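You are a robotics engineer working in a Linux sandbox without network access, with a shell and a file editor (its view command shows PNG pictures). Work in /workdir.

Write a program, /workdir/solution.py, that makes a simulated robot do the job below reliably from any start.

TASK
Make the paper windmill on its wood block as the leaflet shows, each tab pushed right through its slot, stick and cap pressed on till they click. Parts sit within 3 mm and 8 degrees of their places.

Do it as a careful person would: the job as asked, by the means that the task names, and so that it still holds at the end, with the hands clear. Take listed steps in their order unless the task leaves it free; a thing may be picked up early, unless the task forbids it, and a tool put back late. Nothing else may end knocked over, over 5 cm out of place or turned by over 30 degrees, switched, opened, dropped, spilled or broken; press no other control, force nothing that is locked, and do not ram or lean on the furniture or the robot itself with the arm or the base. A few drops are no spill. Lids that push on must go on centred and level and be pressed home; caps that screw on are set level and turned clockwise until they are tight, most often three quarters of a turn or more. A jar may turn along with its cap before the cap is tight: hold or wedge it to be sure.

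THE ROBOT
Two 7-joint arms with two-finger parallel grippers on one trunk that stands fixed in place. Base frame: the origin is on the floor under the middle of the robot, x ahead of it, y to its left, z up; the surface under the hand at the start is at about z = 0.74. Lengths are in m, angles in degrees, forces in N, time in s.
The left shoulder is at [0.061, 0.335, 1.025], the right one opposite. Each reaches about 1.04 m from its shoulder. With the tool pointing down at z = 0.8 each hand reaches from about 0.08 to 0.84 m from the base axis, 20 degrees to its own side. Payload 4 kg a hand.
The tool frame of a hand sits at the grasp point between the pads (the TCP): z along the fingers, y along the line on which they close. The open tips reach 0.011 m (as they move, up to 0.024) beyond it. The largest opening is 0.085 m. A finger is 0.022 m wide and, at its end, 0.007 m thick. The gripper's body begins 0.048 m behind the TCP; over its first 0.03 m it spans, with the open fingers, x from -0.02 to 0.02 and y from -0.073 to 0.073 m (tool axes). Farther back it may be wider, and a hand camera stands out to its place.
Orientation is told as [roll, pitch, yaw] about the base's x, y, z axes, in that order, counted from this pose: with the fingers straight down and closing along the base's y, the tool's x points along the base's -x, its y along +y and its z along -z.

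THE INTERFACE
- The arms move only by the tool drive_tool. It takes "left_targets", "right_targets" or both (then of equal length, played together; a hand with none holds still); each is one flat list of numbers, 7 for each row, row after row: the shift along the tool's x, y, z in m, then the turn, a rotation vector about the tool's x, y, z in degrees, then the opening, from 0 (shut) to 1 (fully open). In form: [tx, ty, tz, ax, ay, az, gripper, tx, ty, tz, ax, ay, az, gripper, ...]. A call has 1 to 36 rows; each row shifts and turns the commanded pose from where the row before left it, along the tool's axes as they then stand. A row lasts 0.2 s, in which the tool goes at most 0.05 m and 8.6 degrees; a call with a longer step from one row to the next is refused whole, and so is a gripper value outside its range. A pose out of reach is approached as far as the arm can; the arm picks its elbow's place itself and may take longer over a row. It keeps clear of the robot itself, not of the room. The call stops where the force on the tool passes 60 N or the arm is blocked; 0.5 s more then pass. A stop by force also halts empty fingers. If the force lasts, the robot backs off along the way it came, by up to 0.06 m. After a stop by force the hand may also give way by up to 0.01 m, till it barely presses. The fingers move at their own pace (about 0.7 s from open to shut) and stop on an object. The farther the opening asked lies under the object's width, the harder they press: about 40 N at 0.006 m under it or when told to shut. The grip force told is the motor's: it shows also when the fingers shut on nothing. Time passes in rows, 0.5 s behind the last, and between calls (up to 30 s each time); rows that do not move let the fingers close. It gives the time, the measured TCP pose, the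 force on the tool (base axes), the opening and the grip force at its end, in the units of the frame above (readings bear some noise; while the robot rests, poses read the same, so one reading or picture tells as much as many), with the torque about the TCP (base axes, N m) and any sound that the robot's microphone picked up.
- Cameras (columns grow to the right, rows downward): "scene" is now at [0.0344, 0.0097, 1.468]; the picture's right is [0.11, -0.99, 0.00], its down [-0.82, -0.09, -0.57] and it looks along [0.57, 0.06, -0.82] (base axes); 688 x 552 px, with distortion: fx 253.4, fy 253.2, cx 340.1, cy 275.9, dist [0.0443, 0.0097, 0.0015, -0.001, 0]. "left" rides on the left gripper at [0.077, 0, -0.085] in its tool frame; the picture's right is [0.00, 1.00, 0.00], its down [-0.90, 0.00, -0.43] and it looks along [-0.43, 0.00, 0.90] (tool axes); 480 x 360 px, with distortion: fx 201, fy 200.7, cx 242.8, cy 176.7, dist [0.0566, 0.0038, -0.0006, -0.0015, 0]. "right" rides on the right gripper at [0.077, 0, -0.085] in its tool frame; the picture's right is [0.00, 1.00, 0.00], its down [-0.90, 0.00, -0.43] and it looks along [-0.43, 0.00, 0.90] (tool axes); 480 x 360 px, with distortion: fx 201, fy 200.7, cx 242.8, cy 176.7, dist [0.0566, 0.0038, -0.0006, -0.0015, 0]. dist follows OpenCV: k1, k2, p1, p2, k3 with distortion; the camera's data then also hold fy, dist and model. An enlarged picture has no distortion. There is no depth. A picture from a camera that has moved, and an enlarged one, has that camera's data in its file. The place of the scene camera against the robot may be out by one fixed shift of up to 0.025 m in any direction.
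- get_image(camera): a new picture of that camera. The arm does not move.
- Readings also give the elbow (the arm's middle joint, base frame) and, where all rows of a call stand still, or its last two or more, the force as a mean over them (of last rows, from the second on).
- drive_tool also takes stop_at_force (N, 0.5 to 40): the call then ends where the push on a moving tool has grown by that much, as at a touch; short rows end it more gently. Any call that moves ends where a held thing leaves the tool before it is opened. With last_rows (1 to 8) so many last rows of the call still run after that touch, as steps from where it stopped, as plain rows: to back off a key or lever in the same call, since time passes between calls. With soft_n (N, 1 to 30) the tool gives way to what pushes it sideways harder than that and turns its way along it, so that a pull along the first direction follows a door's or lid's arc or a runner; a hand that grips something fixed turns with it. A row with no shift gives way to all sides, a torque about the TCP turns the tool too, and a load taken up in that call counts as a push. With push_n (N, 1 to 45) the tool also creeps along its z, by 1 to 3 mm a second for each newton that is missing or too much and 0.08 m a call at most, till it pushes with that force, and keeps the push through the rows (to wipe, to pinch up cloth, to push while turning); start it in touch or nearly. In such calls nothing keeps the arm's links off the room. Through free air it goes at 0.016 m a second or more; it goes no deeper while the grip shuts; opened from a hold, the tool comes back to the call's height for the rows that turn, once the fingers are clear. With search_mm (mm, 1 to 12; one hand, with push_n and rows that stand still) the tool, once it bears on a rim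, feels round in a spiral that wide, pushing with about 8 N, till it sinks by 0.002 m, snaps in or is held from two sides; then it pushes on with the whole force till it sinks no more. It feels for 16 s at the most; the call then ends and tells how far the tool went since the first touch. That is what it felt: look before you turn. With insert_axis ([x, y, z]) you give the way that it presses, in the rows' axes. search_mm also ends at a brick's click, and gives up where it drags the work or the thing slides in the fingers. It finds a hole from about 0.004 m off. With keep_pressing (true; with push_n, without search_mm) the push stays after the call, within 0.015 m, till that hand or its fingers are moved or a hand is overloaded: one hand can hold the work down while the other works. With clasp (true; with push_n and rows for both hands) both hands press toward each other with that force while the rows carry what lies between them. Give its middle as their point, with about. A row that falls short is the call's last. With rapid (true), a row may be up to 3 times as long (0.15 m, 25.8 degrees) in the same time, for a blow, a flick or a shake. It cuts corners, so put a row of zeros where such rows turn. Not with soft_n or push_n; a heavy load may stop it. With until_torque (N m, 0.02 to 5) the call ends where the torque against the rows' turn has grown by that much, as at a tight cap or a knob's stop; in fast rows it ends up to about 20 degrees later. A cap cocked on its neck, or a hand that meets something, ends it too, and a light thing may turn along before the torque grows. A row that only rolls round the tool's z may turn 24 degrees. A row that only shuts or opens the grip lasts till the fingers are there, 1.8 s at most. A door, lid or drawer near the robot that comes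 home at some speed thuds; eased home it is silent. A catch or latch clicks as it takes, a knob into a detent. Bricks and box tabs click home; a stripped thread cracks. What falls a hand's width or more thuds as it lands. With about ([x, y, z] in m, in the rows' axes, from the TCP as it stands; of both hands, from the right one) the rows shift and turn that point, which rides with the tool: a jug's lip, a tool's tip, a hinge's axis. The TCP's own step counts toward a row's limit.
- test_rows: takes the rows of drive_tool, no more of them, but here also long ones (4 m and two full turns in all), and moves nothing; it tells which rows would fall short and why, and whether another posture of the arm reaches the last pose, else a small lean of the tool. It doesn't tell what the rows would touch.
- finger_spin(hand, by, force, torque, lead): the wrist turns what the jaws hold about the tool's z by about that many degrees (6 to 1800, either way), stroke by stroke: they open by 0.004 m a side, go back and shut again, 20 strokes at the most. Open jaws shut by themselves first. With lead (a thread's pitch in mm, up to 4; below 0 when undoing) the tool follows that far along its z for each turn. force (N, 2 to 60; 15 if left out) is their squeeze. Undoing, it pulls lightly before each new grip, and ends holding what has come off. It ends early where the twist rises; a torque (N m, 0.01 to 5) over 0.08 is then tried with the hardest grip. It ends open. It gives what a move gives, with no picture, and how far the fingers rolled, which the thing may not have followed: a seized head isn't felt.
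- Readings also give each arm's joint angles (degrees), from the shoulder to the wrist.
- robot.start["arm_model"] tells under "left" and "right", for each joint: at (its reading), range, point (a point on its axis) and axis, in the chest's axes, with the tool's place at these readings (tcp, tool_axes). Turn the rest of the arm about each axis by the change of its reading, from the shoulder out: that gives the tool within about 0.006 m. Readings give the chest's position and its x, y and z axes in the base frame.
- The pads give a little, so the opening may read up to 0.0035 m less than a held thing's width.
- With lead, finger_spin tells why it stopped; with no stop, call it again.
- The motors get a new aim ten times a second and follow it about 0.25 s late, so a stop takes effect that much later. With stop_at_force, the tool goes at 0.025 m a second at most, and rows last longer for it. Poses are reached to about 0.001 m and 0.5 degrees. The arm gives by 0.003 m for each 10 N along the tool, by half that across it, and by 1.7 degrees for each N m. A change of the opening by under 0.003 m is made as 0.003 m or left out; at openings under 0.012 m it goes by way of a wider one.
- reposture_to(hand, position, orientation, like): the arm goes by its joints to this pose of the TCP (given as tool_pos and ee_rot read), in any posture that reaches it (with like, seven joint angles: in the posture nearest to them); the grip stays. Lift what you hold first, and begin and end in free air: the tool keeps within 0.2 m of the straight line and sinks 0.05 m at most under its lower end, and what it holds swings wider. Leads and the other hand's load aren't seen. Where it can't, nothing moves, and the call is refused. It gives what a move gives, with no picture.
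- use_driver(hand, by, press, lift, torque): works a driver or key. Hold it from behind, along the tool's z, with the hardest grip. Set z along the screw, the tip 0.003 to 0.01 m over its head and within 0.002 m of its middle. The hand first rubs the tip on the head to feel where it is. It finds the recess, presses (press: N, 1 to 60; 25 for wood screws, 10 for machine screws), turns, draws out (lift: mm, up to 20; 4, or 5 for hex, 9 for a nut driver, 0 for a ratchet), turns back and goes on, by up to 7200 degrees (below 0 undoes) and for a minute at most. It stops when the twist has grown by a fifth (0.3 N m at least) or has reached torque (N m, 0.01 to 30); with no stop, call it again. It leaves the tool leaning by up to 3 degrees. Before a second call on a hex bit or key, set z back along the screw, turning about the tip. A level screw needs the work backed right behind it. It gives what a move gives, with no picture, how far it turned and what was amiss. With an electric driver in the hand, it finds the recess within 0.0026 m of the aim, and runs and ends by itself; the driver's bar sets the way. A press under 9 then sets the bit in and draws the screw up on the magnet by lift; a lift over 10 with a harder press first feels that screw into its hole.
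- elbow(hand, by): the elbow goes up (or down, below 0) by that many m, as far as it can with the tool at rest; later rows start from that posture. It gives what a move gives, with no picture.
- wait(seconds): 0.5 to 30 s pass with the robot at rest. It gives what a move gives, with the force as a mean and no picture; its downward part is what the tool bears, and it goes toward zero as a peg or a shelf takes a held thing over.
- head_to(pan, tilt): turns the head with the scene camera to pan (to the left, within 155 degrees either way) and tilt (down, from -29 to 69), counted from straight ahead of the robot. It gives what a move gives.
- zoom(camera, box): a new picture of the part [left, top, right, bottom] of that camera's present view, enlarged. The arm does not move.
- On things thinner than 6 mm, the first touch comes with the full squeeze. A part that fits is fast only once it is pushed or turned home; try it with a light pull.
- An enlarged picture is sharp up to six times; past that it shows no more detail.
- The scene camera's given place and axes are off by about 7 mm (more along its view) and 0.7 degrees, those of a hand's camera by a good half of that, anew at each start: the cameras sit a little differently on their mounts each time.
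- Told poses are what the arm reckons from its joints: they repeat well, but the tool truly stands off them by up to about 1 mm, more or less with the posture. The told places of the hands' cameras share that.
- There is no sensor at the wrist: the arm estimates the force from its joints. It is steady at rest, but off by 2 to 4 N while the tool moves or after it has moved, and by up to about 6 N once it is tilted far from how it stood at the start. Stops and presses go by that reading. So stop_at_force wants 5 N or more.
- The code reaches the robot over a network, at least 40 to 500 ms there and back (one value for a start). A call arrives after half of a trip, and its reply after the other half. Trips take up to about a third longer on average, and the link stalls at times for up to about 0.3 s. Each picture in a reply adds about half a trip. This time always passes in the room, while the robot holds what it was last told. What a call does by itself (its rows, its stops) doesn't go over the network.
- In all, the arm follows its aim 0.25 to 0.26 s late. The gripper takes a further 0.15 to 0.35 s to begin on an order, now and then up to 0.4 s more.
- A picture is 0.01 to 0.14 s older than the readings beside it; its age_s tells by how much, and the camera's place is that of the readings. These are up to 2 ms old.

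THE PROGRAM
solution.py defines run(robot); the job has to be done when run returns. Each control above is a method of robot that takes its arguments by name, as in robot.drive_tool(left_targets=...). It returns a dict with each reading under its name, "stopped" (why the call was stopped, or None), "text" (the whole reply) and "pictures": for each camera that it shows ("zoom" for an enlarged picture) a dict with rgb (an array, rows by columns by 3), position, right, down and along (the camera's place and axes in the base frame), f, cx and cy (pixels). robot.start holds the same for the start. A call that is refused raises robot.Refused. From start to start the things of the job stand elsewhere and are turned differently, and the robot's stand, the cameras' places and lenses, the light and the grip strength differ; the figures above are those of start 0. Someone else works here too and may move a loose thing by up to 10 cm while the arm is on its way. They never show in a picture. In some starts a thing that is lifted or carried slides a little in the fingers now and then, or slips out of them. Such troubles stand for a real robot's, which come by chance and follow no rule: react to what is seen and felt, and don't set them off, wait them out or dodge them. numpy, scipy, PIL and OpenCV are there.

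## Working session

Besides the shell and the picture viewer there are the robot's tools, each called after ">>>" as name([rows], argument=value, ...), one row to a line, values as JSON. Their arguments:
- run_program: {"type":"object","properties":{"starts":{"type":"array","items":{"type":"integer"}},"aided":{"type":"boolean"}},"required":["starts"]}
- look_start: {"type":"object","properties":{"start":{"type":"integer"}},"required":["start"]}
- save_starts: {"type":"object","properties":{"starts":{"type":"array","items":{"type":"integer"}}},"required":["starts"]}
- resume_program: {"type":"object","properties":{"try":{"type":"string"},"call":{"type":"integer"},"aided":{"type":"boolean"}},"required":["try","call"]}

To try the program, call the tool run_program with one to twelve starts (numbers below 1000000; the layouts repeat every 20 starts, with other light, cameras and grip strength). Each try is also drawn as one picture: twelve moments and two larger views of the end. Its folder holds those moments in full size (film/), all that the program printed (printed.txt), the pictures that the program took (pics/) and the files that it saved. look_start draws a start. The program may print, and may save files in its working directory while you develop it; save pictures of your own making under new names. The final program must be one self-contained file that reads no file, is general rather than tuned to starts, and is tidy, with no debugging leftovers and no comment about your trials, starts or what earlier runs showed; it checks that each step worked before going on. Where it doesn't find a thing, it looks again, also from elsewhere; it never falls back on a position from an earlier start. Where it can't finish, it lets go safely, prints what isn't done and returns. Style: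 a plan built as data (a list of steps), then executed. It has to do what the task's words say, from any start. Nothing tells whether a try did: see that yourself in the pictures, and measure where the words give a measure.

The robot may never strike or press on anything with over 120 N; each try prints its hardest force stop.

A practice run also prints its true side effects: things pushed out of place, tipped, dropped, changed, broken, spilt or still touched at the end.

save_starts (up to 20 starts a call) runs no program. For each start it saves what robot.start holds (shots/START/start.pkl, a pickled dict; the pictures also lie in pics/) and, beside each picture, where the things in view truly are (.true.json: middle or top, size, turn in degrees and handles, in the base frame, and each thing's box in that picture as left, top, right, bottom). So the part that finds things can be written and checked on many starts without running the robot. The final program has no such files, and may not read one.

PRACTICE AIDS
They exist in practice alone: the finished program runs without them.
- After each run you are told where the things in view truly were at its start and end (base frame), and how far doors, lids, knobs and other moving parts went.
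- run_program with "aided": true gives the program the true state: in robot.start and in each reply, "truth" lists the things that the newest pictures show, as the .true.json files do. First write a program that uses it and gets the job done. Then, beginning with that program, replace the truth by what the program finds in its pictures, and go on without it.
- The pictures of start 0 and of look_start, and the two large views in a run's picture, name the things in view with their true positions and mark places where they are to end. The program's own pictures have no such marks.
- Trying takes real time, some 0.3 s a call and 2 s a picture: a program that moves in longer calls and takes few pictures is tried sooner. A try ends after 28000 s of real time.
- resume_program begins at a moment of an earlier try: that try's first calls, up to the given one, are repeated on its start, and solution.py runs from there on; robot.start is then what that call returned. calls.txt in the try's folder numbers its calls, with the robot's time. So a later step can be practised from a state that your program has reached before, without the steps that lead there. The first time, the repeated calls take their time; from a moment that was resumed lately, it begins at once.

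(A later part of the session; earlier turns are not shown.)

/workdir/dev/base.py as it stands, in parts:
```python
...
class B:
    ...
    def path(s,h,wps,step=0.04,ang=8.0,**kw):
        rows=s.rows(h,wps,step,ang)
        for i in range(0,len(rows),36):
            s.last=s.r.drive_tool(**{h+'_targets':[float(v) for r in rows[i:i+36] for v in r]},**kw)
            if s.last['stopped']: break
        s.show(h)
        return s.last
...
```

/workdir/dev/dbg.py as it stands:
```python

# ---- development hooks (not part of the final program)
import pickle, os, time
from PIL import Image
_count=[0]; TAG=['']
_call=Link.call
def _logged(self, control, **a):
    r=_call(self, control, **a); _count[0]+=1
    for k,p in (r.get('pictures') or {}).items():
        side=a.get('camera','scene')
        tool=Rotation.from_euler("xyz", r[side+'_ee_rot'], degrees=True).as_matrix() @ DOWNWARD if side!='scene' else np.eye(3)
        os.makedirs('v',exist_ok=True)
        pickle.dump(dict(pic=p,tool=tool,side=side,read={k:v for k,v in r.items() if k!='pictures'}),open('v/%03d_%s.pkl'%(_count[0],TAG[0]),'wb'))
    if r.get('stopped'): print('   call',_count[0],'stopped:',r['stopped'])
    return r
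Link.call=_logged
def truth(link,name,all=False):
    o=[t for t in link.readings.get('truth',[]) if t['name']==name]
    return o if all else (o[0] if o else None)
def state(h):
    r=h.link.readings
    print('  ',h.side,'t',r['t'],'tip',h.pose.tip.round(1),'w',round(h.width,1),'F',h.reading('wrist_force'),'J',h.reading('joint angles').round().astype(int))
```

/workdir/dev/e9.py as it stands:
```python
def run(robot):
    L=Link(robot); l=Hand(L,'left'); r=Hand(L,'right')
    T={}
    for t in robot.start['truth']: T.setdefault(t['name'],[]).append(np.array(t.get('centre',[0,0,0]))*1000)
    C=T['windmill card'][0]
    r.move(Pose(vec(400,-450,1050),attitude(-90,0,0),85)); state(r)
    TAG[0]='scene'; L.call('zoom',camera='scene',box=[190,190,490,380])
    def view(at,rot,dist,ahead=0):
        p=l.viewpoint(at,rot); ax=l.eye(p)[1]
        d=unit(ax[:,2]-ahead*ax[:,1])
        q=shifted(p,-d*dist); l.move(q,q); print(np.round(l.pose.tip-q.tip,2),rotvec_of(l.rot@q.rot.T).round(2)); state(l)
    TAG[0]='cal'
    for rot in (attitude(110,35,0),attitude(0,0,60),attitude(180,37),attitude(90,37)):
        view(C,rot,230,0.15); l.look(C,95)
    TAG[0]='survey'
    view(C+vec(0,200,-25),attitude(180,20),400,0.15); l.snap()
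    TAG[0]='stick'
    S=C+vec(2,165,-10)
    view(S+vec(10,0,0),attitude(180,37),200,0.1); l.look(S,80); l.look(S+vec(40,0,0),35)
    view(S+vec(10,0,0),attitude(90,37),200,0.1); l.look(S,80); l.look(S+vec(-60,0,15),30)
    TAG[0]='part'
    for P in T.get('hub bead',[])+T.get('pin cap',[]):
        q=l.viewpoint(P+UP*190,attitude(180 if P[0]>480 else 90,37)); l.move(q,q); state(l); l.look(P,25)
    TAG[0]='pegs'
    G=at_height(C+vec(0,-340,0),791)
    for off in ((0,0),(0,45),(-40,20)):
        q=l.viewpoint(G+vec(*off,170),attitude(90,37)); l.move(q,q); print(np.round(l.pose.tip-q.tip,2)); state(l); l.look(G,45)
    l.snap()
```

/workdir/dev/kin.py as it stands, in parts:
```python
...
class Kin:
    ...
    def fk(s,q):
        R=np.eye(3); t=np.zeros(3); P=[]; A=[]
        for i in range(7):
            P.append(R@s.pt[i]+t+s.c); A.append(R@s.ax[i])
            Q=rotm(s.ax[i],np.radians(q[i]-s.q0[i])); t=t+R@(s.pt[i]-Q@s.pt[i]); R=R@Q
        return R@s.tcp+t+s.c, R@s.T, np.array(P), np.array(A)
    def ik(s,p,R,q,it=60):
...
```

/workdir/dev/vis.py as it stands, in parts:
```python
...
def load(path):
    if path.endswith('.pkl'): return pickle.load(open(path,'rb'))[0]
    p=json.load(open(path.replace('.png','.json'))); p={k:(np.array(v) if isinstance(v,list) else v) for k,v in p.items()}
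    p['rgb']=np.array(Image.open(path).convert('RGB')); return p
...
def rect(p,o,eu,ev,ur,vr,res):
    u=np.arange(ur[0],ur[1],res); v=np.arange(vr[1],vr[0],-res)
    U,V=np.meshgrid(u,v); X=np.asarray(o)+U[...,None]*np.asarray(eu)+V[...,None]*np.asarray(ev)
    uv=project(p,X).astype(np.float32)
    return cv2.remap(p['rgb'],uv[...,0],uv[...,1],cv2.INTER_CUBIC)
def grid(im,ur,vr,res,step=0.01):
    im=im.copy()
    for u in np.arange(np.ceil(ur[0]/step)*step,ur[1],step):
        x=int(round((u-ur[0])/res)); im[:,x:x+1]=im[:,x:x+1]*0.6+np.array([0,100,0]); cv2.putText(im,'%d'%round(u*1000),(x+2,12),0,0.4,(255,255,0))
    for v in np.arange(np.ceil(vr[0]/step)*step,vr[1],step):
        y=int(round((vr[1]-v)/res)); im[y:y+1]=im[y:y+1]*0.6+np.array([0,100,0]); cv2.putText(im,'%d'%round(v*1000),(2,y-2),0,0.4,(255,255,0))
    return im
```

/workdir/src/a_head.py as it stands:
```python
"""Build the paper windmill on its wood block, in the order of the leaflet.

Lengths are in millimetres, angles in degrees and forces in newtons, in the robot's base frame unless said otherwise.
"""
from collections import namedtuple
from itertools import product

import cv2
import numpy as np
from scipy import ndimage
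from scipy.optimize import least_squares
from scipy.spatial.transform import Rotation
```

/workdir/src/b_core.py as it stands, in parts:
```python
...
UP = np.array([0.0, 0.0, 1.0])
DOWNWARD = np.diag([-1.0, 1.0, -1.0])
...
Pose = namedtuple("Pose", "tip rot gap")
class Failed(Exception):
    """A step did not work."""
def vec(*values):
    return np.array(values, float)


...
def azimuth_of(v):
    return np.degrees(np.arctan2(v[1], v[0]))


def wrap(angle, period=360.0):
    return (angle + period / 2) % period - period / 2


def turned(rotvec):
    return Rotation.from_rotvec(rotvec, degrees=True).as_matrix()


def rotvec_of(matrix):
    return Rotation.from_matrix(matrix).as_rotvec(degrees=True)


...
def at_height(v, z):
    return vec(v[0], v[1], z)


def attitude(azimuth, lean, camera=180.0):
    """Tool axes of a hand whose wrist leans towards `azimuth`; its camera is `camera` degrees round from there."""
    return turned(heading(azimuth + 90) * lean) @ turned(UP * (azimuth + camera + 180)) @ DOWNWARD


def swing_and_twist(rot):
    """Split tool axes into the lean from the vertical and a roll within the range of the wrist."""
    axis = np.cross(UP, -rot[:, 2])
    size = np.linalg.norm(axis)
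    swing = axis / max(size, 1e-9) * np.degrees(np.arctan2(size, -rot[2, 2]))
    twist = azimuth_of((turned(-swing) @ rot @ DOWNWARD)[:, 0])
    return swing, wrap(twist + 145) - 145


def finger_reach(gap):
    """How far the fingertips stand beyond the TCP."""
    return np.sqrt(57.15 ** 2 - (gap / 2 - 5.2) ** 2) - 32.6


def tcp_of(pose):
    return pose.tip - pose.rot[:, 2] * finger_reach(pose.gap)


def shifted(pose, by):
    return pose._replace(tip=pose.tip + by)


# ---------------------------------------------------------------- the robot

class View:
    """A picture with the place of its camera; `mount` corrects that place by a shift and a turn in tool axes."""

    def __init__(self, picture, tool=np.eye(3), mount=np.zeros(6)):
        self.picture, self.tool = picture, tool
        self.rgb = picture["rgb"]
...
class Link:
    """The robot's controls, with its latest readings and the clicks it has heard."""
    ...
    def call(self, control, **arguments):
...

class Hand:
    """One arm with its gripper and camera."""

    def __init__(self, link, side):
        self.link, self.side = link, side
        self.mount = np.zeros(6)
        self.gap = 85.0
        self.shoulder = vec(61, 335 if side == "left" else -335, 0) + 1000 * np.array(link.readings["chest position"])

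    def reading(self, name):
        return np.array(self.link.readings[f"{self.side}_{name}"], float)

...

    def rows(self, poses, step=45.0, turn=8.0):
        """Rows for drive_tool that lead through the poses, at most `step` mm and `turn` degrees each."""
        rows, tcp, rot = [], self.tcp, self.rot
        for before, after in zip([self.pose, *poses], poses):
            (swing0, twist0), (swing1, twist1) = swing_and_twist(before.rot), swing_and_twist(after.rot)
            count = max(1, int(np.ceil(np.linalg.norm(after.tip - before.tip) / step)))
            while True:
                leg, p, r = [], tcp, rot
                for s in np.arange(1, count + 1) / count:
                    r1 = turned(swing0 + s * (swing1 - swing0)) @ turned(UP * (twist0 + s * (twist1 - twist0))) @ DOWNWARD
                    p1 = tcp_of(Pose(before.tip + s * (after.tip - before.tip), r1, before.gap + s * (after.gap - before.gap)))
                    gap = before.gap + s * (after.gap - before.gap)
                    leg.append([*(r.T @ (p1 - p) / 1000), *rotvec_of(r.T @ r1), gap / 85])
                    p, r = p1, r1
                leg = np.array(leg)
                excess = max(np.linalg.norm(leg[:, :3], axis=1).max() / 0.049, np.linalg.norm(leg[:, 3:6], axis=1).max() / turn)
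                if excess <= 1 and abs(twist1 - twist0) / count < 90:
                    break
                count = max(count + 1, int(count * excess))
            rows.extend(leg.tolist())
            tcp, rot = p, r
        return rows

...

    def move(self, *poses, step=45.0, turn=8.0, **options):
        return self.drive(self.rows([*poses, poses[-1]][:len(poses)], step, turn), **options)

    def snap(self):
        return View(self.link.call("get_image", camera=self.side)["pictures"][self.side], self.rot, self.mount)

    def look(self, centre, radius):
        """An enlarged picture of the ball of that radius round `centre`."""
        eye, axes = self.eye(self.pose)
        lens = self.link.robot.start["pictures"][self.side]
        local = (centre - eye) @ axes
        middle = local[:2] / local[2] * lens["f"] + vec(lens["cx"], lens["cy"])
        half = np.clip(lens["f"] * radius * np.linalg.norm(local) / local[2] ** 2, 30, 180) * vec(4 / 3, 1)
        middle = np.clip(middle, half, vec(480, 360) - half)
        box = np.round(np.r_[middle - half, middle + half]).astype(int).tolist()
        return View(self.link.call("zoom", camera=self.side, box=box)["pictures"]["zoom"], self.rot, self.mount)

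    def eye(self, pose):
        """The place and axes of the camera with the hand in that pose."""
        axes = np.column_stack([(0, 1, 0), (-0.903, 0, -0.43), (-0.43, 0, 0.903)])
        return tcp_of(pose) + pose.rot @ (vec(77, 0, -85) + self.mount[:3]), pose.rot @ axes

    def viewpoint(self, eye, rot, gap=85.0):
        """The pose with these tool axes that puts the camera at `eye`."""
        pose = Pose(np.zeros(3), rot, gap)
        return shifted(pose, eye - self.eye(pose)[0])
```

View /workdir/runs/016_start16/film.png

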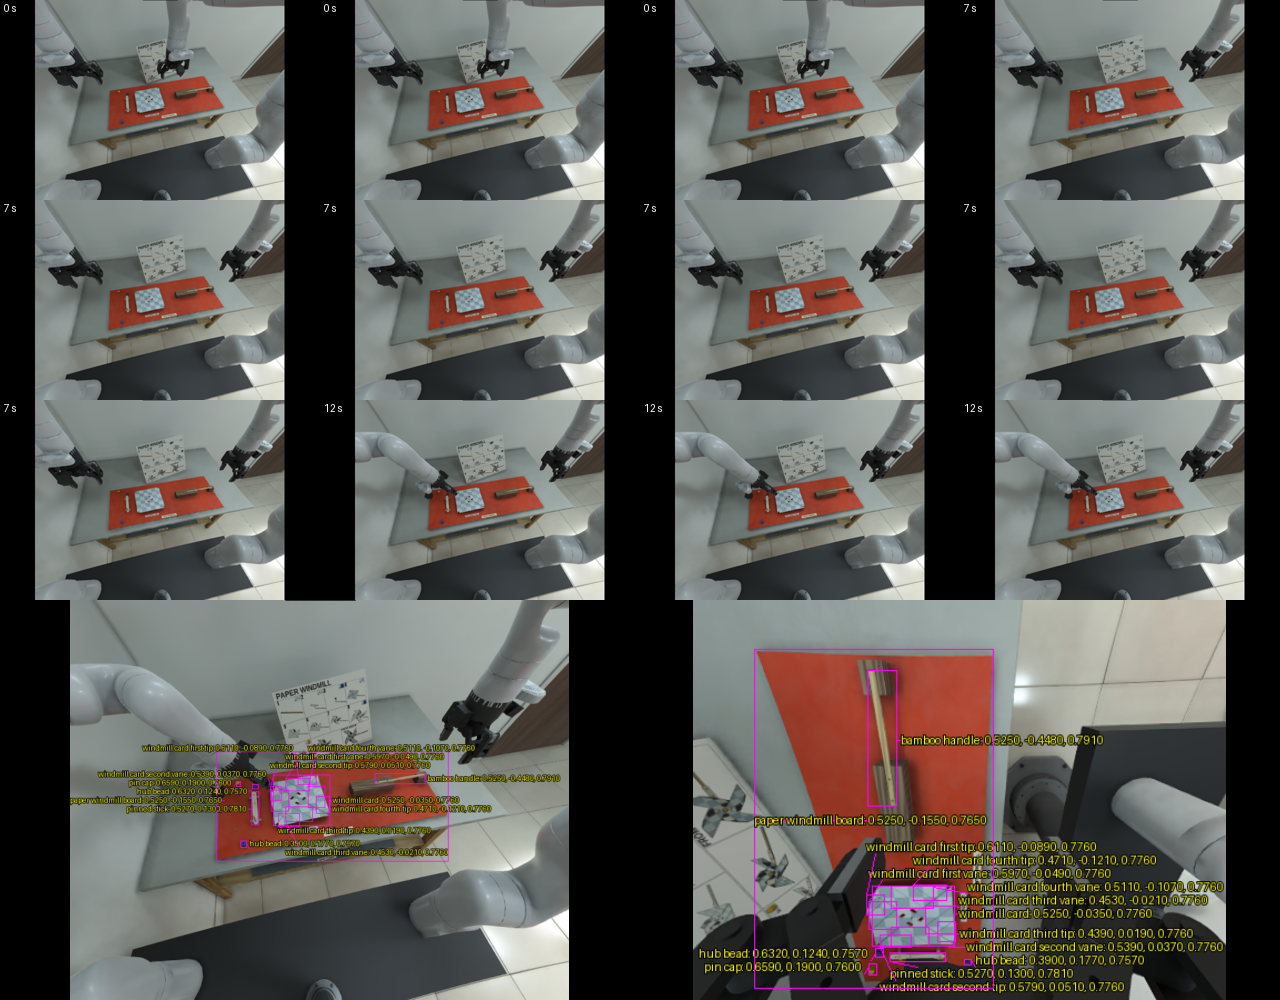

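```bash
cd /workdir; python3 - <<'EOF'
import pickle,numpy as np
for s in range(20):
    d=pickle.load(open(f'shots/{s}/start.pkl','rb'))
    print(s,np.round(d['left_tool_pos'],2),np.round(d['left_ee_rot']),np.round(d['left_joint angles']).astype(int),np.round(d['right_tool_pos'],2),np.round(d['right_joint angles']).astype(int),d['head pan, tilt'],np.round(d['chest position'],3))
print(d['arm_model']['left']['range'],d['arm_model']['left']['axis'],d['arm_model']['left']['point'])
EOF
```

```text
0 [0.39 0.49 1.13] [0. 0. 0.] [   7    8   39   84   -5   90 -148] [ 0.37 -0.04  1.11] [ 42  16   0  76   0  88 137] [6.1, 55.1] [0.    0.    1.025]
1 [0.47 0.41 1.06] [0. 0. 0.] [  35   25   70   88  -24   84 -144] [ 0.38 -0.01  1.05] [ 44  20  -2  81   0  79 134] [1.4, 58.2] [ 0.    -0.     1.025]
2 [0.43 0.39 1.07] [ 0. -0.  0.] [  34   12   55   93  -10   80 -158] [ 0.37 -0.05  1.06] [ 35  16  -9  86   3  79 136] [5.1, 58.5] [-0.    -0.     1.025]
3 [0.42 0.34 1.1 ] [ 0. -0.  0.] [-58  36 -98  88  36  97 142] [ 0.45 -0.07  1.03] [ 19  25 -22  79   9  78 139] [-1.9, 55.6] [ 0.    -0.     1.025]
4 [0.49 0.45 1.09] [ 0. -0. -0.] [  26   26   66   78  -23   90 -142] [ 0.38 -0.    1.03] [ 46  21   0  83   0  76 134] [5.9, 60.8] [-0.    -0.     1.025]
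5 [0.48 0.4  1.1 ] [ 0. -0.  0.] [  33   24   66   80  -22   90 -149] [ 0.38 -0.03  1.13] [ 45  17   2  72   0  91 137] [2.3, 53.1] [-0.    -0.     1.025]
6 [0.5  0.37 1.09] [-0. -0.  0.] [  34   24   63   80  -22   88 -153] [ 0.45 -0.11  1.04] [  8  23 -33  83  13  78 139] [-6.5, 56.1] [0.    0.    1.025]
7 [0.49 0.38 1.06] [0. 0. 0.] [  33   24   59   84  -21   83 -153] [ 0.37 -0.04  1.07] [ 34  16 -11  83   3  81 135] [-2.7, 61.6] [-0.     0.     1.025]
8 [0.5  0.46 1.09] [0. 0. 0.] [  15   24   50   75  -18   89 -148] [ 0.38 -0.    1.11] [ 47  20   2  71  -1  90 135] [1.0, 55.7] [ 0.    -0.     1.025]
9 [0.41 0.22 1.13] [0. 0. 0.] [-38  25 -86  83  25  95 134] [ 0.45 -0.09  1.06] [ 16  23 -25  77   9  83 140] [-10.6, 65.5] [-0.    -0.     1.025]
10 [0.48 0.4  1.1 ] [0. 0. 0.] [  12   16   30   80   -8   86 -162] [ 0.37 -0.05  1.12] [ 40  15  -2  75   0  90 138] [-7.5, 61.4] [-0.     0.     1.025]
11 [0.47 0.58 1.02] [0. 0. 0.] [ -12   27   32   79  -14   78 -136] [0.38 0.01 1.05] [ 46  21   0  80   0  79 133] [9.3, 52.0] [-0.    -0.     1.025]
12 [0.51 0.43 1.07] [0. 0. 0.] [  26   30   64   78  -26   89 -144] [ 0.37 -0.04  1.11] [ 42  16  -1  76   0  88 137] [-5.6, 60.0] [-0.    -0.     1.025]
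13 [0.49 0.39 1.11] [0. 0. 0.] [  33   25   65   77  -22   92 -151] [ 0.38 -0.    1.08] [ 46  20   1  75   0  85 134] [7.1, 53.7] [-0.    -0.     1.025]
14 [0.48 0.35 1.08] [ 0. -0.  0.] [  44   25   73   85  -24   87 -152] [ 0.38 -0.    1.09] [ 45  20  -1  75   0  85 134] [-2.8, 61.2] [ 0.    -0.     1.025]
15 [0.53 0.32 1.04] [ 0. -0.  0.] [-34  35 -64  78  31  86 152] [ 0.37 -0.05  1.1 ] [ 42  15   0  79   0  86 138] [-5.1, 68.8] [-0.    -0.     1.025]
16 [0.41 0.21 1.13] [-0. -0.  0.] [  0   8 -21  83   3  89 158] [ 0.43 -0.16  1.08] [ -5  18 -42  83  12  83 143] [-12.2, 55.4] [0.    0.    1.025]
17 [0.5  0.44 1.02] [0. 0. 0.] [  27   32   68   87  -29   82 -138] [0.38 0.   1.07] [ 47  20   1  77   0  83 134] [5.7, 55.5] [-0.     0.     1.025]
18 [0.47 0.27 1.02] [0. 0. 0.] [-18  20 -36  91  12  73 160] [ 0.45 -0.11  1.09] [ 13  21 -25  75   9  86 142] [-4.1, 64.0] [-0.     0.     1.025]
19 [0.44 0.31 1.04] [ 0. -0.  0.] [-22  14 -31  93   7  75 170] [ 0.45 -0.08  1.11] [ 18  22 -23  69   8  90 141] [-0.7, 59.7] [-0.     0.     1.025]
[[-175.0, 175.0], [-126.0, 126.0], [-175.0, 175.0], [2.0, 145.0], [-175.0, 175.0], [-117.0, 117.0], [-175.0, 175.0]] [[0.0, 0.0, -1.0], [-0.3813, 0.9244, 0.0], [0.2185, 0.0901, 0.9717], [0.1427, 0.9821, -0.1232], [0.9509, -0.1706, -0.2582], [0.1768, 0.9842, 0.001], [0.001, 0.0008, -1.0]] [[0.06, 0.33, -0.1284], [0.058, 0.335, 0.0], [0.1015, 0.3598, 0.2044], [0.1465, 0.3725, 0.4096], [0.3438, 0.3307, 0.3566], [0.4445, 0.3125, 0.3292], [0.4447, 0.3124, 0.1618]]
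```

```bash
cd /workdir; python3 - <<'EOF'
import sys; sys.path.insert(0,'dev')
from vis import *
from kin import *
import pickle
ims=[]
for s,(cx,cy) in ((16,(.525,-.155)),(0,(.525,.045)),(12,(.425,-.105))):
    p=load(f'shots/{s}/pics/000_scene.png')
    for z in (0.74,0.0):
        im=rect(p,(cx,cy,z),(0,-1,0),(1,0,0),(-1.0,1.0),(-.6,.7),0.0032)
        ims.append(grid(im,(-1.0,1.0),(-.6,.7),0.0032,0.2))
Image.fromarray(np.vstack([np.hstack(ims[i:i+2]) for i in (0,2,4)])).save('/tmp/m.png')
K=Kin(pickle.load(open('shots/16/start.pkl','rb')),'left'); print(K.fk(np.array([-24,34,-71,103,29,46,174.]))[2].round(3))
print(pickle.load(open('shots/16/start.pkl','rb'))['arm_model']['right'])
EOF
```

```text
[[0.06  0.33  0.897]
 [0.058 0.335 1.025]
 [0.163 0.389 1.199]
 [0.266 0.433 1.377]
 [0.367 0.265 1.305]
 [0.42  0.182 1.266]
 [0.445 0.121 1.112]]
{'at': [-5.09, 18.2, -41.77, 83.27, 12.12, 83.2, 143.19], 'range': [[-175.0, 175.0], [-126.0, 126.0], [-175.0, 175.0], [2.0, 145.0], [-175.0, 175.0], [-117.0, 117.0], [-175.0, 175.0]], 'point': [[0.06, -0.33, -0.1284], [0.0595, -0.3354, 0.0], [0.1244, -0.3475, 0.1999], [0.1863, -0.3483, 0.401], [0.3486, -0.2195, 0.3773], [0.4328, -0.1565, 0.3646], [0.4325, -0.1566, 0.1972]], 'axis': [[0.0, 0.0, 1.0], [0.0887, 0.9961, 0.0], [-0.3111, 0.0277, -0.95], [-0.5642, 0.799, 0.208], [-0.796, -0.5933, 0.12], [-0.5976, 0.8018, -0.0003], [0.0011, 0.0012, 1.0]], 'slides': [False, False, False, False, False, False, False], 'tcp': [0.4324, -0.1568, 0.0551], 'tool_axes': [[-1.0, 0.0019, 0.0011], [0.0019, 1.0, -0.0012], [-0.0011, -0.0012, -1.0]]}
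```

View /tmp/m.png

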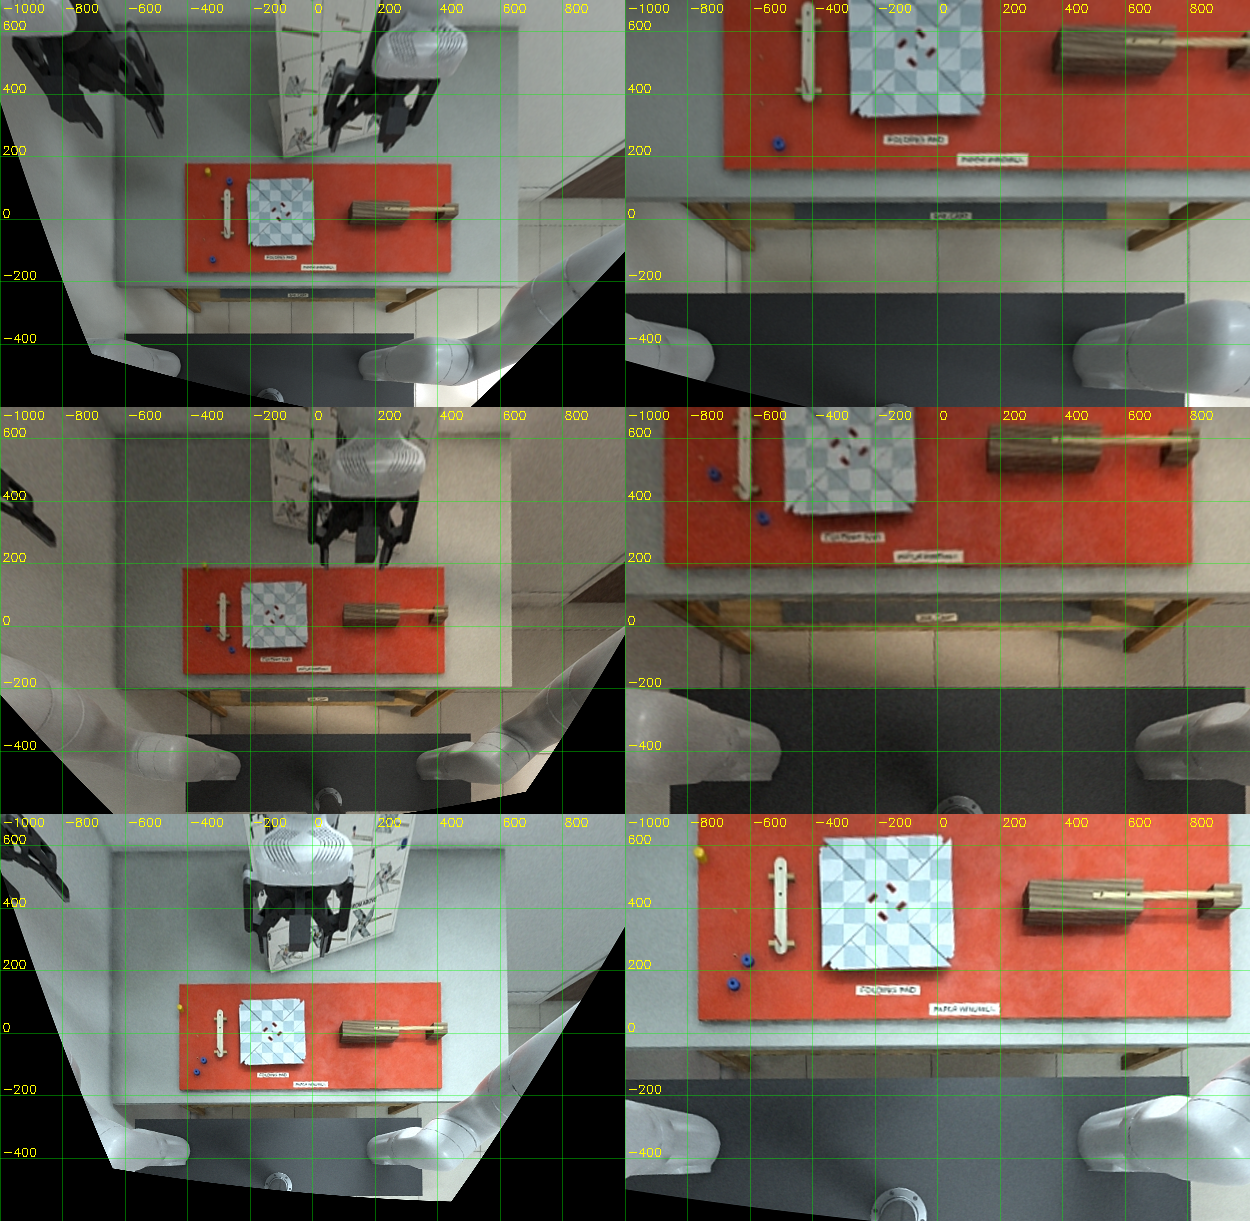

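```bash
cd /workdir
cat > /tmp/t.py <<'EOF'
import sys,pickle; sys.path.insert(0,'dev')
exec(open('src/a_head.py').read()+open('src/b_core.py').read())
from kin import Kin
class Rb: pass
for s,res in ((4,dict(right=[24,9,51,97,-7,77,-62],left=[7,19,14,134,-69,42,-46],tip=[403.6,174.2,883.9])),(5,dict(right=[21,9,48,97,-7,77,-62],left=[16,32,17,107,-64,47,-65],tip=[552.8,123.9,883.4]))):
    rb=Rb(); rb.start=pickle.load(open(f'shots/{s}/start.pkl','rb')); L=Link(rb)
    for side,goal in (('right',Pose(vec(400,-450,1050),attitude(-90,0,0),85)),('left',Pose(vec(*res['tip']),attitude(110,35,0),85))):
        h=Hand(L,side); K=Kin(rb.start,side); q=K.q0.copy(); p,R=h.tcp/1000,h.rot
        for r in h.rows([goal]):
            p=p+R@r[:3]; R=R@turned(r[3:6]); q,e=K.ik(p,R,q)
        print(s,side,q.round(),K.fk(q)[2][3].round(3),res[side],K.fk(np.array(res[side],float))[2][3].round(3))
EOF
python3 /tmp/t.py
```

```text
4 right [ 25.   9.  53.  97.  -7.  77. -61.] [ 0.129 -0.307  1.439] [24, 9, 51, 97, -7, 77, -62] [ 0.128 -0.308  1.44 ]
4 left [ 24.  20.  34. 134. -72.  49. -42.] [0.2   0.276 1.418] [7, 19, 14, 134, -69, 42, -46] [0.198 0.319 1.422]
5 right [ 22.   9.  48.  97.  -7.  77. -62.] [ 0.126 -0.312  1.44 ] [21, 9, 48, 97, -7, 77, -62] [ 0.128 -0.312  1.44 ]
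5 left [ 23.  34.  27. 107. -68.  52. -62.] [0.28  0.244 1.373] [16, 32, 17, 107, -64, 47, -65] [0.277 0.273 1.381]
```

```bash
cd /workdir; python3 - <<'EOF'
s=open('src/b_core.py').read()
a=s.index('def swing_and_twist'); b=s.index('def finger_reach')
s=s[:a]+'''def swing_and_twist(rot):
    """Split tool axes into the lean from the vertical and the roll of the wrist."""
    axis = np.cross(UP, -rot[:, 2])
    size = np.linalg.norm(axis)
    swing = axis / max(size, 1e-9) * np.degrees(np.arctan2(size, -rot[2, 2]))
    return swing, azimuth_of((turned(-swing) @ rot @ DOWNWARD)[:, 0])


def between(a, b, count, laps=0):
    """`count` even steps from pose a to pose b; the wrist rolls the short way plus so many full laps."""
    (swing0, twist0), (swing1, twist1) = swing_and_twist(a.rot), swing_and_twist(b.rot)
    roll = wrap(twist1 - twist0) + 360 * laps
    return [Pose(a.tip + s * (b.tip - a.tip),
                 turned(swing0 + s * (swing1 - swing0)) @ turned(UP * (twist0 + s * roll)) @ DOWNWARD,
                 a.gap + s * (b.gap - a.gap)) for s in np.arange(1, count + 1) / count]


def subdivided(start, poses, step, turn, laps=0):
    """The poses with enough in between that none is over `step` mm and `turn` degrees from the one before."""
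    fine = []
    for before, after in zip([start, *poses], poses):
        probe = [before, *between(before, after, 12, laps)]
        need = max(max(np.linalg.norm(b.tip - a.tip) / step, np.linalg.norm(tcp_of(b) - tcp_of(a)) / 47,
                       np.linalg.norm(rotvec_of(a.rot.T @ b.rot)) / turn) for a, b in zip(probe, probe[1:]))
        fine += between(before, after, max(1, int(np.ceil(12 * need - 0.02))), laps)
    return fine


'''+s[b:]
a=s.index('class Hand:')
s=s[:a]+'''class Joints:
    """Kinematics of one arm, to foresee how well it follows a path."""

    def __init__(self, start, side):
        model, chest = start["arm_model"][side], np.array(start["chest position"])
        self.home, self.limits = np.array(model["at"]), np.array(model["range"])
        self.points, self.axes = 1000 * (np.array(model["point"]) + chest), np.array(model["axis"])
        self.tcp, self.rot = 1000 * (np.array(model["tcp"]) + chest), np.array(model["tool_axes"]).T
        self.left_bound = np.inf

    def forward(self, angles):
        rot, shift, points, axes = np.eye(3), np.zeros(3), [], []
        for point, axis, turn in zip(self.points, self.axes, turned(self.axes * (angles - self.home)[:, None])):
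            points.append(rot @ point + shift)
            axes.append(rot @ axis)
            shift, rot = shift + rot @ (point - turn @ point), rot @ turn
        return rot @ self.tcp + shift, rot @ self.rot, np.array(points), np.array(axes)

    def follow(self, angles, poses):
        """The joint angles after the poses, elbow up, and the least room to a limit on the way, in degrees."""
        rooms = []
        for pose in poses:
            goal = tcp_of(pose)
            for attempt in range(8):
                tcp, rot, points, axes = self.forward(angles)
                error = np.r_[(goal - tcp) / 300, np.radians(rotvec_of(pose.rot @ rot.T))]
                if attempt and np.linalg.norm(error) < 0.004:
                    break
                jacobian = np.r_[np.cross(axes, tcp - points).T / 300, axes.T]
                inverse = jacobian.T @ np.linalg.inv(jacobian @ jacobian.T + 1e-3 * np.eye(6))
                lift = np.r_[np.cross(axes[:3], points[3] - points[:3])[:, 2], 0, 0, 0, 0] / 1500 * (attempt == 0)
                angles = angles + np.clip(np.degrees(inverse @ (error - jacobian @ lift) + lift), -20, 20)
            else:
                return angles, -180.0
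            room = np.minimum(angles - self.limits[:, 0], self.limits[:, 1] - angles) - vec(0, 0, 0, 0, 0, 0, 8)
            rooms.append(min(room.min(), angles[3] - 15, (self.left_bound - points[3:, 1].max()) / 3))
        return angles, min(rooms[len(rooms) // 4:])


'''+s[a:]
a=s.index('    def rows(self, poses'); b=s.index('    def snap(self)')
s=s[:a]+'''    def move(self, *poses, step=45.0, turn=8.0, **options):
        """Drive through the poses in straight lines; returns why the move was stopped, or None."""
        fine = subdivided(self.pose, poses, step, turn)
        for i in range(0, len(fine), 36):
            rows, tcp, rot = [], self.tcp, self.rot
            for pose in fine[i:i + 36]:
                rows += [*(rot.T @ (tcp_of(pose) - tcp) / 1000), *rotvec_of(rot.T @ pose.rot), pose.gap / 85]
                tcp, rot, self.gap = tcp_of(pose), pose.rot, pose.gap
            stopped = self.link.call("drive_tool", **{f"{self.side}_targets": [float(x) for x in rows]}, **options)["stopped"]
            if stopped:
                return stopped
        return None

    def route(self, start, angles, goal, height):
        """The best way from `start` up to `height`, across and down to `goal`: poses, end angles and joint room."""
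        up, over = (pose._replace(tip=at_height(pose.tip, max(height, pose.tip[2]))) for pose in (start, goal))
        rise = subdivided(start, [up], 45, 8) if up.tip[2] > start.tip[2] + 1 else []
        sink = subdivided(over, [goal], 45, 8) if over.tip[2] > goal.tip[2] + 1 else []
        best = None
        for laps in (0, 1, -1):
            poses = rise + subdivided(up, [over if sink else goal], 45, 8, laps) + sink
            end, room = self.joints.follow(angles, poses)
            if best is None or room > best[2]:
                best = poses, end, room
            if abs(end[6]) < 180:
                break
        return best

    def travel(self, goal, height=-np.inf):
        """Go to `goal` through free air and come to rest there."""
        poses = self.route(self.pose, self.reading("joint angles"), goal, height)[0]
        stopped = self.move(*poses, goal, step=47, turn=8.4)
        if stopped or np.linalg.norm(self.pose.tip - goal.tip) > 5 or np.linalg.norm(rotvec_of(self.rot @ goal.rot.T)) > 2:
            raise Failed(f"the {self.side} hand did not get to where it was sent ({stopped or 'out of reach'})")

'''+s[b:]
s=s.replace('''        self.shoulder = vec(61, 335 if side == "left" else -335, 0) + 1000 * np.array(link.readings["chest position"])
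''','''        self.joints = Joints(link.robot.start, side)
''')
open('src/b_core.py','w').write(s)
s=open('dev/dbg.py').read()
s=s.replace("r[side+'_ee_rot']","self.readings[side+'_ee_rot']").replace("for k,v in r.items() if","for k,v in self.readings.items() if")
open('dev/dbg.py','w').write(s)
s=open('dev/e9.py').read()
s=s.replace("l.move(q,q)","l.travel(q)").replace("r.move(Pose(vec(400,-450,1050),attitude(-90,0,0),85))","l.joints.left_bound=C[1]+430; r.travel(Pose(vec(400,-450,1050),attitude(0,0,90),85))")
open('dev/e9.py','w').write(s)
EOF
cat > dev/fake.py <<'EOF'
"""kinematic stand-in for the robot: checks rows and joint room offline"""
import pickle, numpy as np
class Fake:
    class Refused(Exception): pass
    def __init__(s,n,G):
        s.G=G; s.start=pickle.load(open(f'/workdir/shots/{n}/start.pkl','rb')); s.r={k:v for k,v in s.start.items() if k!='pictures'}; s.r['stopped']=None; s.r['text']=''
        import json,glob
        T={}
        for f in glob.glob(f'/workdir/shots/{n}/pics/*.true.json'):
            d=json.load(open(f)); d=d if isinstance(d,list) else d.get('things',d)
            for t in d: T[(t['name'],tuple(t.get('centre',[])))]=t
        s.start['truth']=list(T.values())
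        s.J={h:G['Joints'](s.start,h) for h in('left','right')}; s.room={'left':99,'right':99}; s.maxy=0; s.log=[]
    def drive_tool(s,left_targets=None,right_targets=None,**k):
        G=s.G
        for h,t in (('left',left_targets),('right',right_targets)):
            if t is None: continue
            t=np.array(t).reshape(-1,7); assert len(t)<=36
            p=1000*np.array(s.r[h+'_tool_pos']); R=G['Rotation'].from_euler('xyz',s.r[h+'_ee_rot'],degrees=True).as_matrix()@G['DOWNWARD']; q=np.array(s.r[h+'_joint angles'])
            m=99
            for r in t:
                assert np.linalg.norm(r[:3])<=0.05 and np.linalg.norm(r[3:6])<=8.6 and 0<=r[6]<=1,r
                p=p+R@r[:3]*1000; R=R@G['turned'](r[3:6])
                q,room=s.J[h].follow(q,[G['Pose'](p+R[:,2]*G['finger_reach'](85*r[6]),R,85*r[6])]); m=min(m,room)
                if h=='left': s.maxy=max(s.maxy,s.J[h].forward(q)[2][3:,1].max())
            s.room[h]=min(s.room[h],m); s.log.append((h,round(m),q.round().astype(int).tolist()))
            s.r[h+'_tool_pos']=p/1000; s.r[h+'_ee_rot']=G['Rotation'].from_matrix(R@G['DOWNWARD']).as_euler('xyz',degrees=True); s.r[h+'_joint angles']=q; s.r[h+'_grip_width']=t[-1,6]*.085
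            s.r['t']+=0.2*len(t)+0.7
        return dict(s.r)
    def zoom(s,camera,box): return dict(text='',pictures={'zoom':s.start['pictures'][camera]})
    def get_image(s,camera): return dict(text='',pictures={camera:s.start['pictures'][camera]})
EOF
cat > /tmp/t.py <<'EOF'
import sys,time; sys.path.insert(0,'dev')
exec(open('src/a_head.py').read()+open('src/b_core.py').read()+open('dev/e9.py').read())
from fake import Fake
TAG=['']; state=lambda h:None; pr=print; print=lambda *a:None
for n in range(20):
    f=Fake(n,globals()); t=time.time(); run(f); C=[t for t in f.start['truth'] if t['name']=='windmill card'][0]['centre']
    pr(n,C[:2],round(f.r['t']),[x[1] for x in f.log],round(f.maxy-C[1]*1000),round(time.time()-t,1))
    if n in(4,16): pr(f.log)
EOF
python3 /tmp/t.py
```

```text
0 [0.525, 0.165] 36 [31, 24, 32, 3, 5, -5, -4, -13, -8, 3, 9, 37, 40, 42] 461 0.2
1 [0.475, 0.065] 39 [36, 19, 23, 12, 11, 30, -6, -84, -77, -72, -66, -31, -33, -32] 613 0.3
2 [0.475, 0.115] 45 [34, 16, 22, 4, 4, -10, -44, -140, -138, -49, -39, -37, 61, 55, 51] 421 0.3
3 [0.525, 0.115] 52 [31, 24, 29, 32, 10, 10, -10, -40, -141, -140, -51, -37, -34, 59, 60, 60] 421 0.4
4 [0.425, 0.115] 45 [36, 11, 13, 0, -1, -15, -180, -145, -147, -145, -134, -44, 53, 46, 44] 462 0.3
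[('right', 36, [10, 8, 34, 97, -4, 77, 115]), ('left', 11, [19, 20, 28, 134, -71, 46, -43]), ('left', 13, [51, 25, 28, 103, -14, 55, -78]), ('left', 0, [117, 31, 69, 145, 54, 1, -110]), ('left', -1, [21, 34, 43, 120, 117, -70, -28]), ('left', -15, [28, -16, 17, 123, 190, -53, 164]), ('left', -180, [40, 29, 28, 165, 183, 46, 159]), ('left', -145, [-26, 38, 4, 109, 320, 60, 149]), ('left', -147, [-28, 43, 5, 102, 322, 64, 149]), ('left', -145, [-19, 35, -2, 123, 310, 47, 150]), ('left', -134, [-17, 32, 13, 141, 222, 35, 163]), ('left', -44, [52, 45, 12, 92, 110, -36, -78]), ('left', 53, [52, 45, 12, 92, 110, -36, -78]), ('left', 46, [47, 42, 9, 99, 108, -35, -71]), ('left', 44, [51, 41, 7, 101, 105, -30, -72])]
5 [0.575, 0.065] 35 [28, 23, 41, 22, 23, 43, 8, 11, 9, 14, 33, 36, 45, 48] 487 0.2
6 [0.525, 0.015] 36 [31, 18, 34, 24, 23, 38, 6, -4, 2, 3, 5, 11, 16, 18] 536 0.2
7 [0.425, 0.115] 49 [35, 11, 13, 0, -1, -16, -180, -144, -141, -120, -119, -36, 53, 46, 44] 421 0.4
8 [0.525, 0.115] 36 [29, 25, 31, 10, 10, 36, -3, 1, 34, 27, 28, 34, 61, 61] 501 0.2
9 [0.475, 0.015] 41 [30, 23, 22, 26, 21, 18, 32, 0, -1, 3, 12, 23, 28, 58, 59] 542 0.3
10 [0.425, 0.015] 35 [29, 9, 18, 17, 12, 24, -7, -38, -37, -60, -55, -67, -63, -59] 553 0.2
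11 [0.575, 0.165] 39 [37, 36, 41, 10, 12, 2, 4, 1, 5, 8, 12, 34, 38, 39] 421 0.3
12 [0.425, 0.015] 35 [31, 13, 17, 17, 12, 24, -7, -38, -51, -44, -41, -50, -49, -47] 550 0.2
13 [0.575, 0.115] 35 [34, 22, 40, 16, 17, 42, 6, 10, 34, 36, 35, 37, 53, 56] 471 0.2
14 [0.425, 0.065] 36 [33, 11, 14, 8, 5, 23, -20, -86, -80, -81, -77, -29, -30, -29] 628 0.3
15 [0.425, 0.015] 45 [32, 15, 14, 18, 18, 12, 24, -7, -38, -35, -27, -25, -53, -53, -49] 553 0.3
16 [0.525, -0.035] 45 [27, 16, 33, 37, 33, 30, 41, 11, 3, 5, -4, 1, 19, 29, 30] 586 0.3
[('right', 27, [-32, 8, -14, 95, 2, 77, 107]), ('left', 16, [23, 28, 6, 112, -62, 33, -69]), ('left', 33, [23, 29, 5, 112, -66, 32, -73]), ('left', 37, [47, 45, 17, 65, -12, 72, -91]), ('left', 33, [86, 36, 34, 112, 37, 21, -93]), ('left', 30, [-25, 59, -66, 98, 28, 37, 51]), ('left', 41, [5, 7, -26, 104, 17, 54, -39]), ('left', 11, [41, 30, -1, 134, 116, 27, -154]), ('left', 3, [-32, 51, -41, 98, 171, -42, -81]), ('left', 5, [46, 41, 26, 110, 131, 2, -162]), ('left', -4, [-44, 47, -54, 127, 178, -22, -87]), ('left', 1, [28, 39, 12, 110, 132, 6, -151]), ('left', 19, [47, 67, 0, 40, 148, -49, -121]), ('left', 29, [44, 62, -3, 53, 146, -43, -114]), ('left', 30, [48, 60, -2, 56, 145, -40, -116])]
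17 [0.525, 0.115] 35 [36, 28, 31, 10, 10, 36, -2, 1, 35, 21, 21, 26, 61, 61] 498 0.2
18 [0.475, 0.015] 42 [28, 14, 22, 25, 20, 18, 31, 0, -1, 3, 0, 5, 25, 58, 59] 540 0.3
19 [0.475, 0.065] 42 [29, 4, 20, 23, 12, 11, 30, -6, -84, -76, -15, -8, -47, -48, -46] 613 0.3
```

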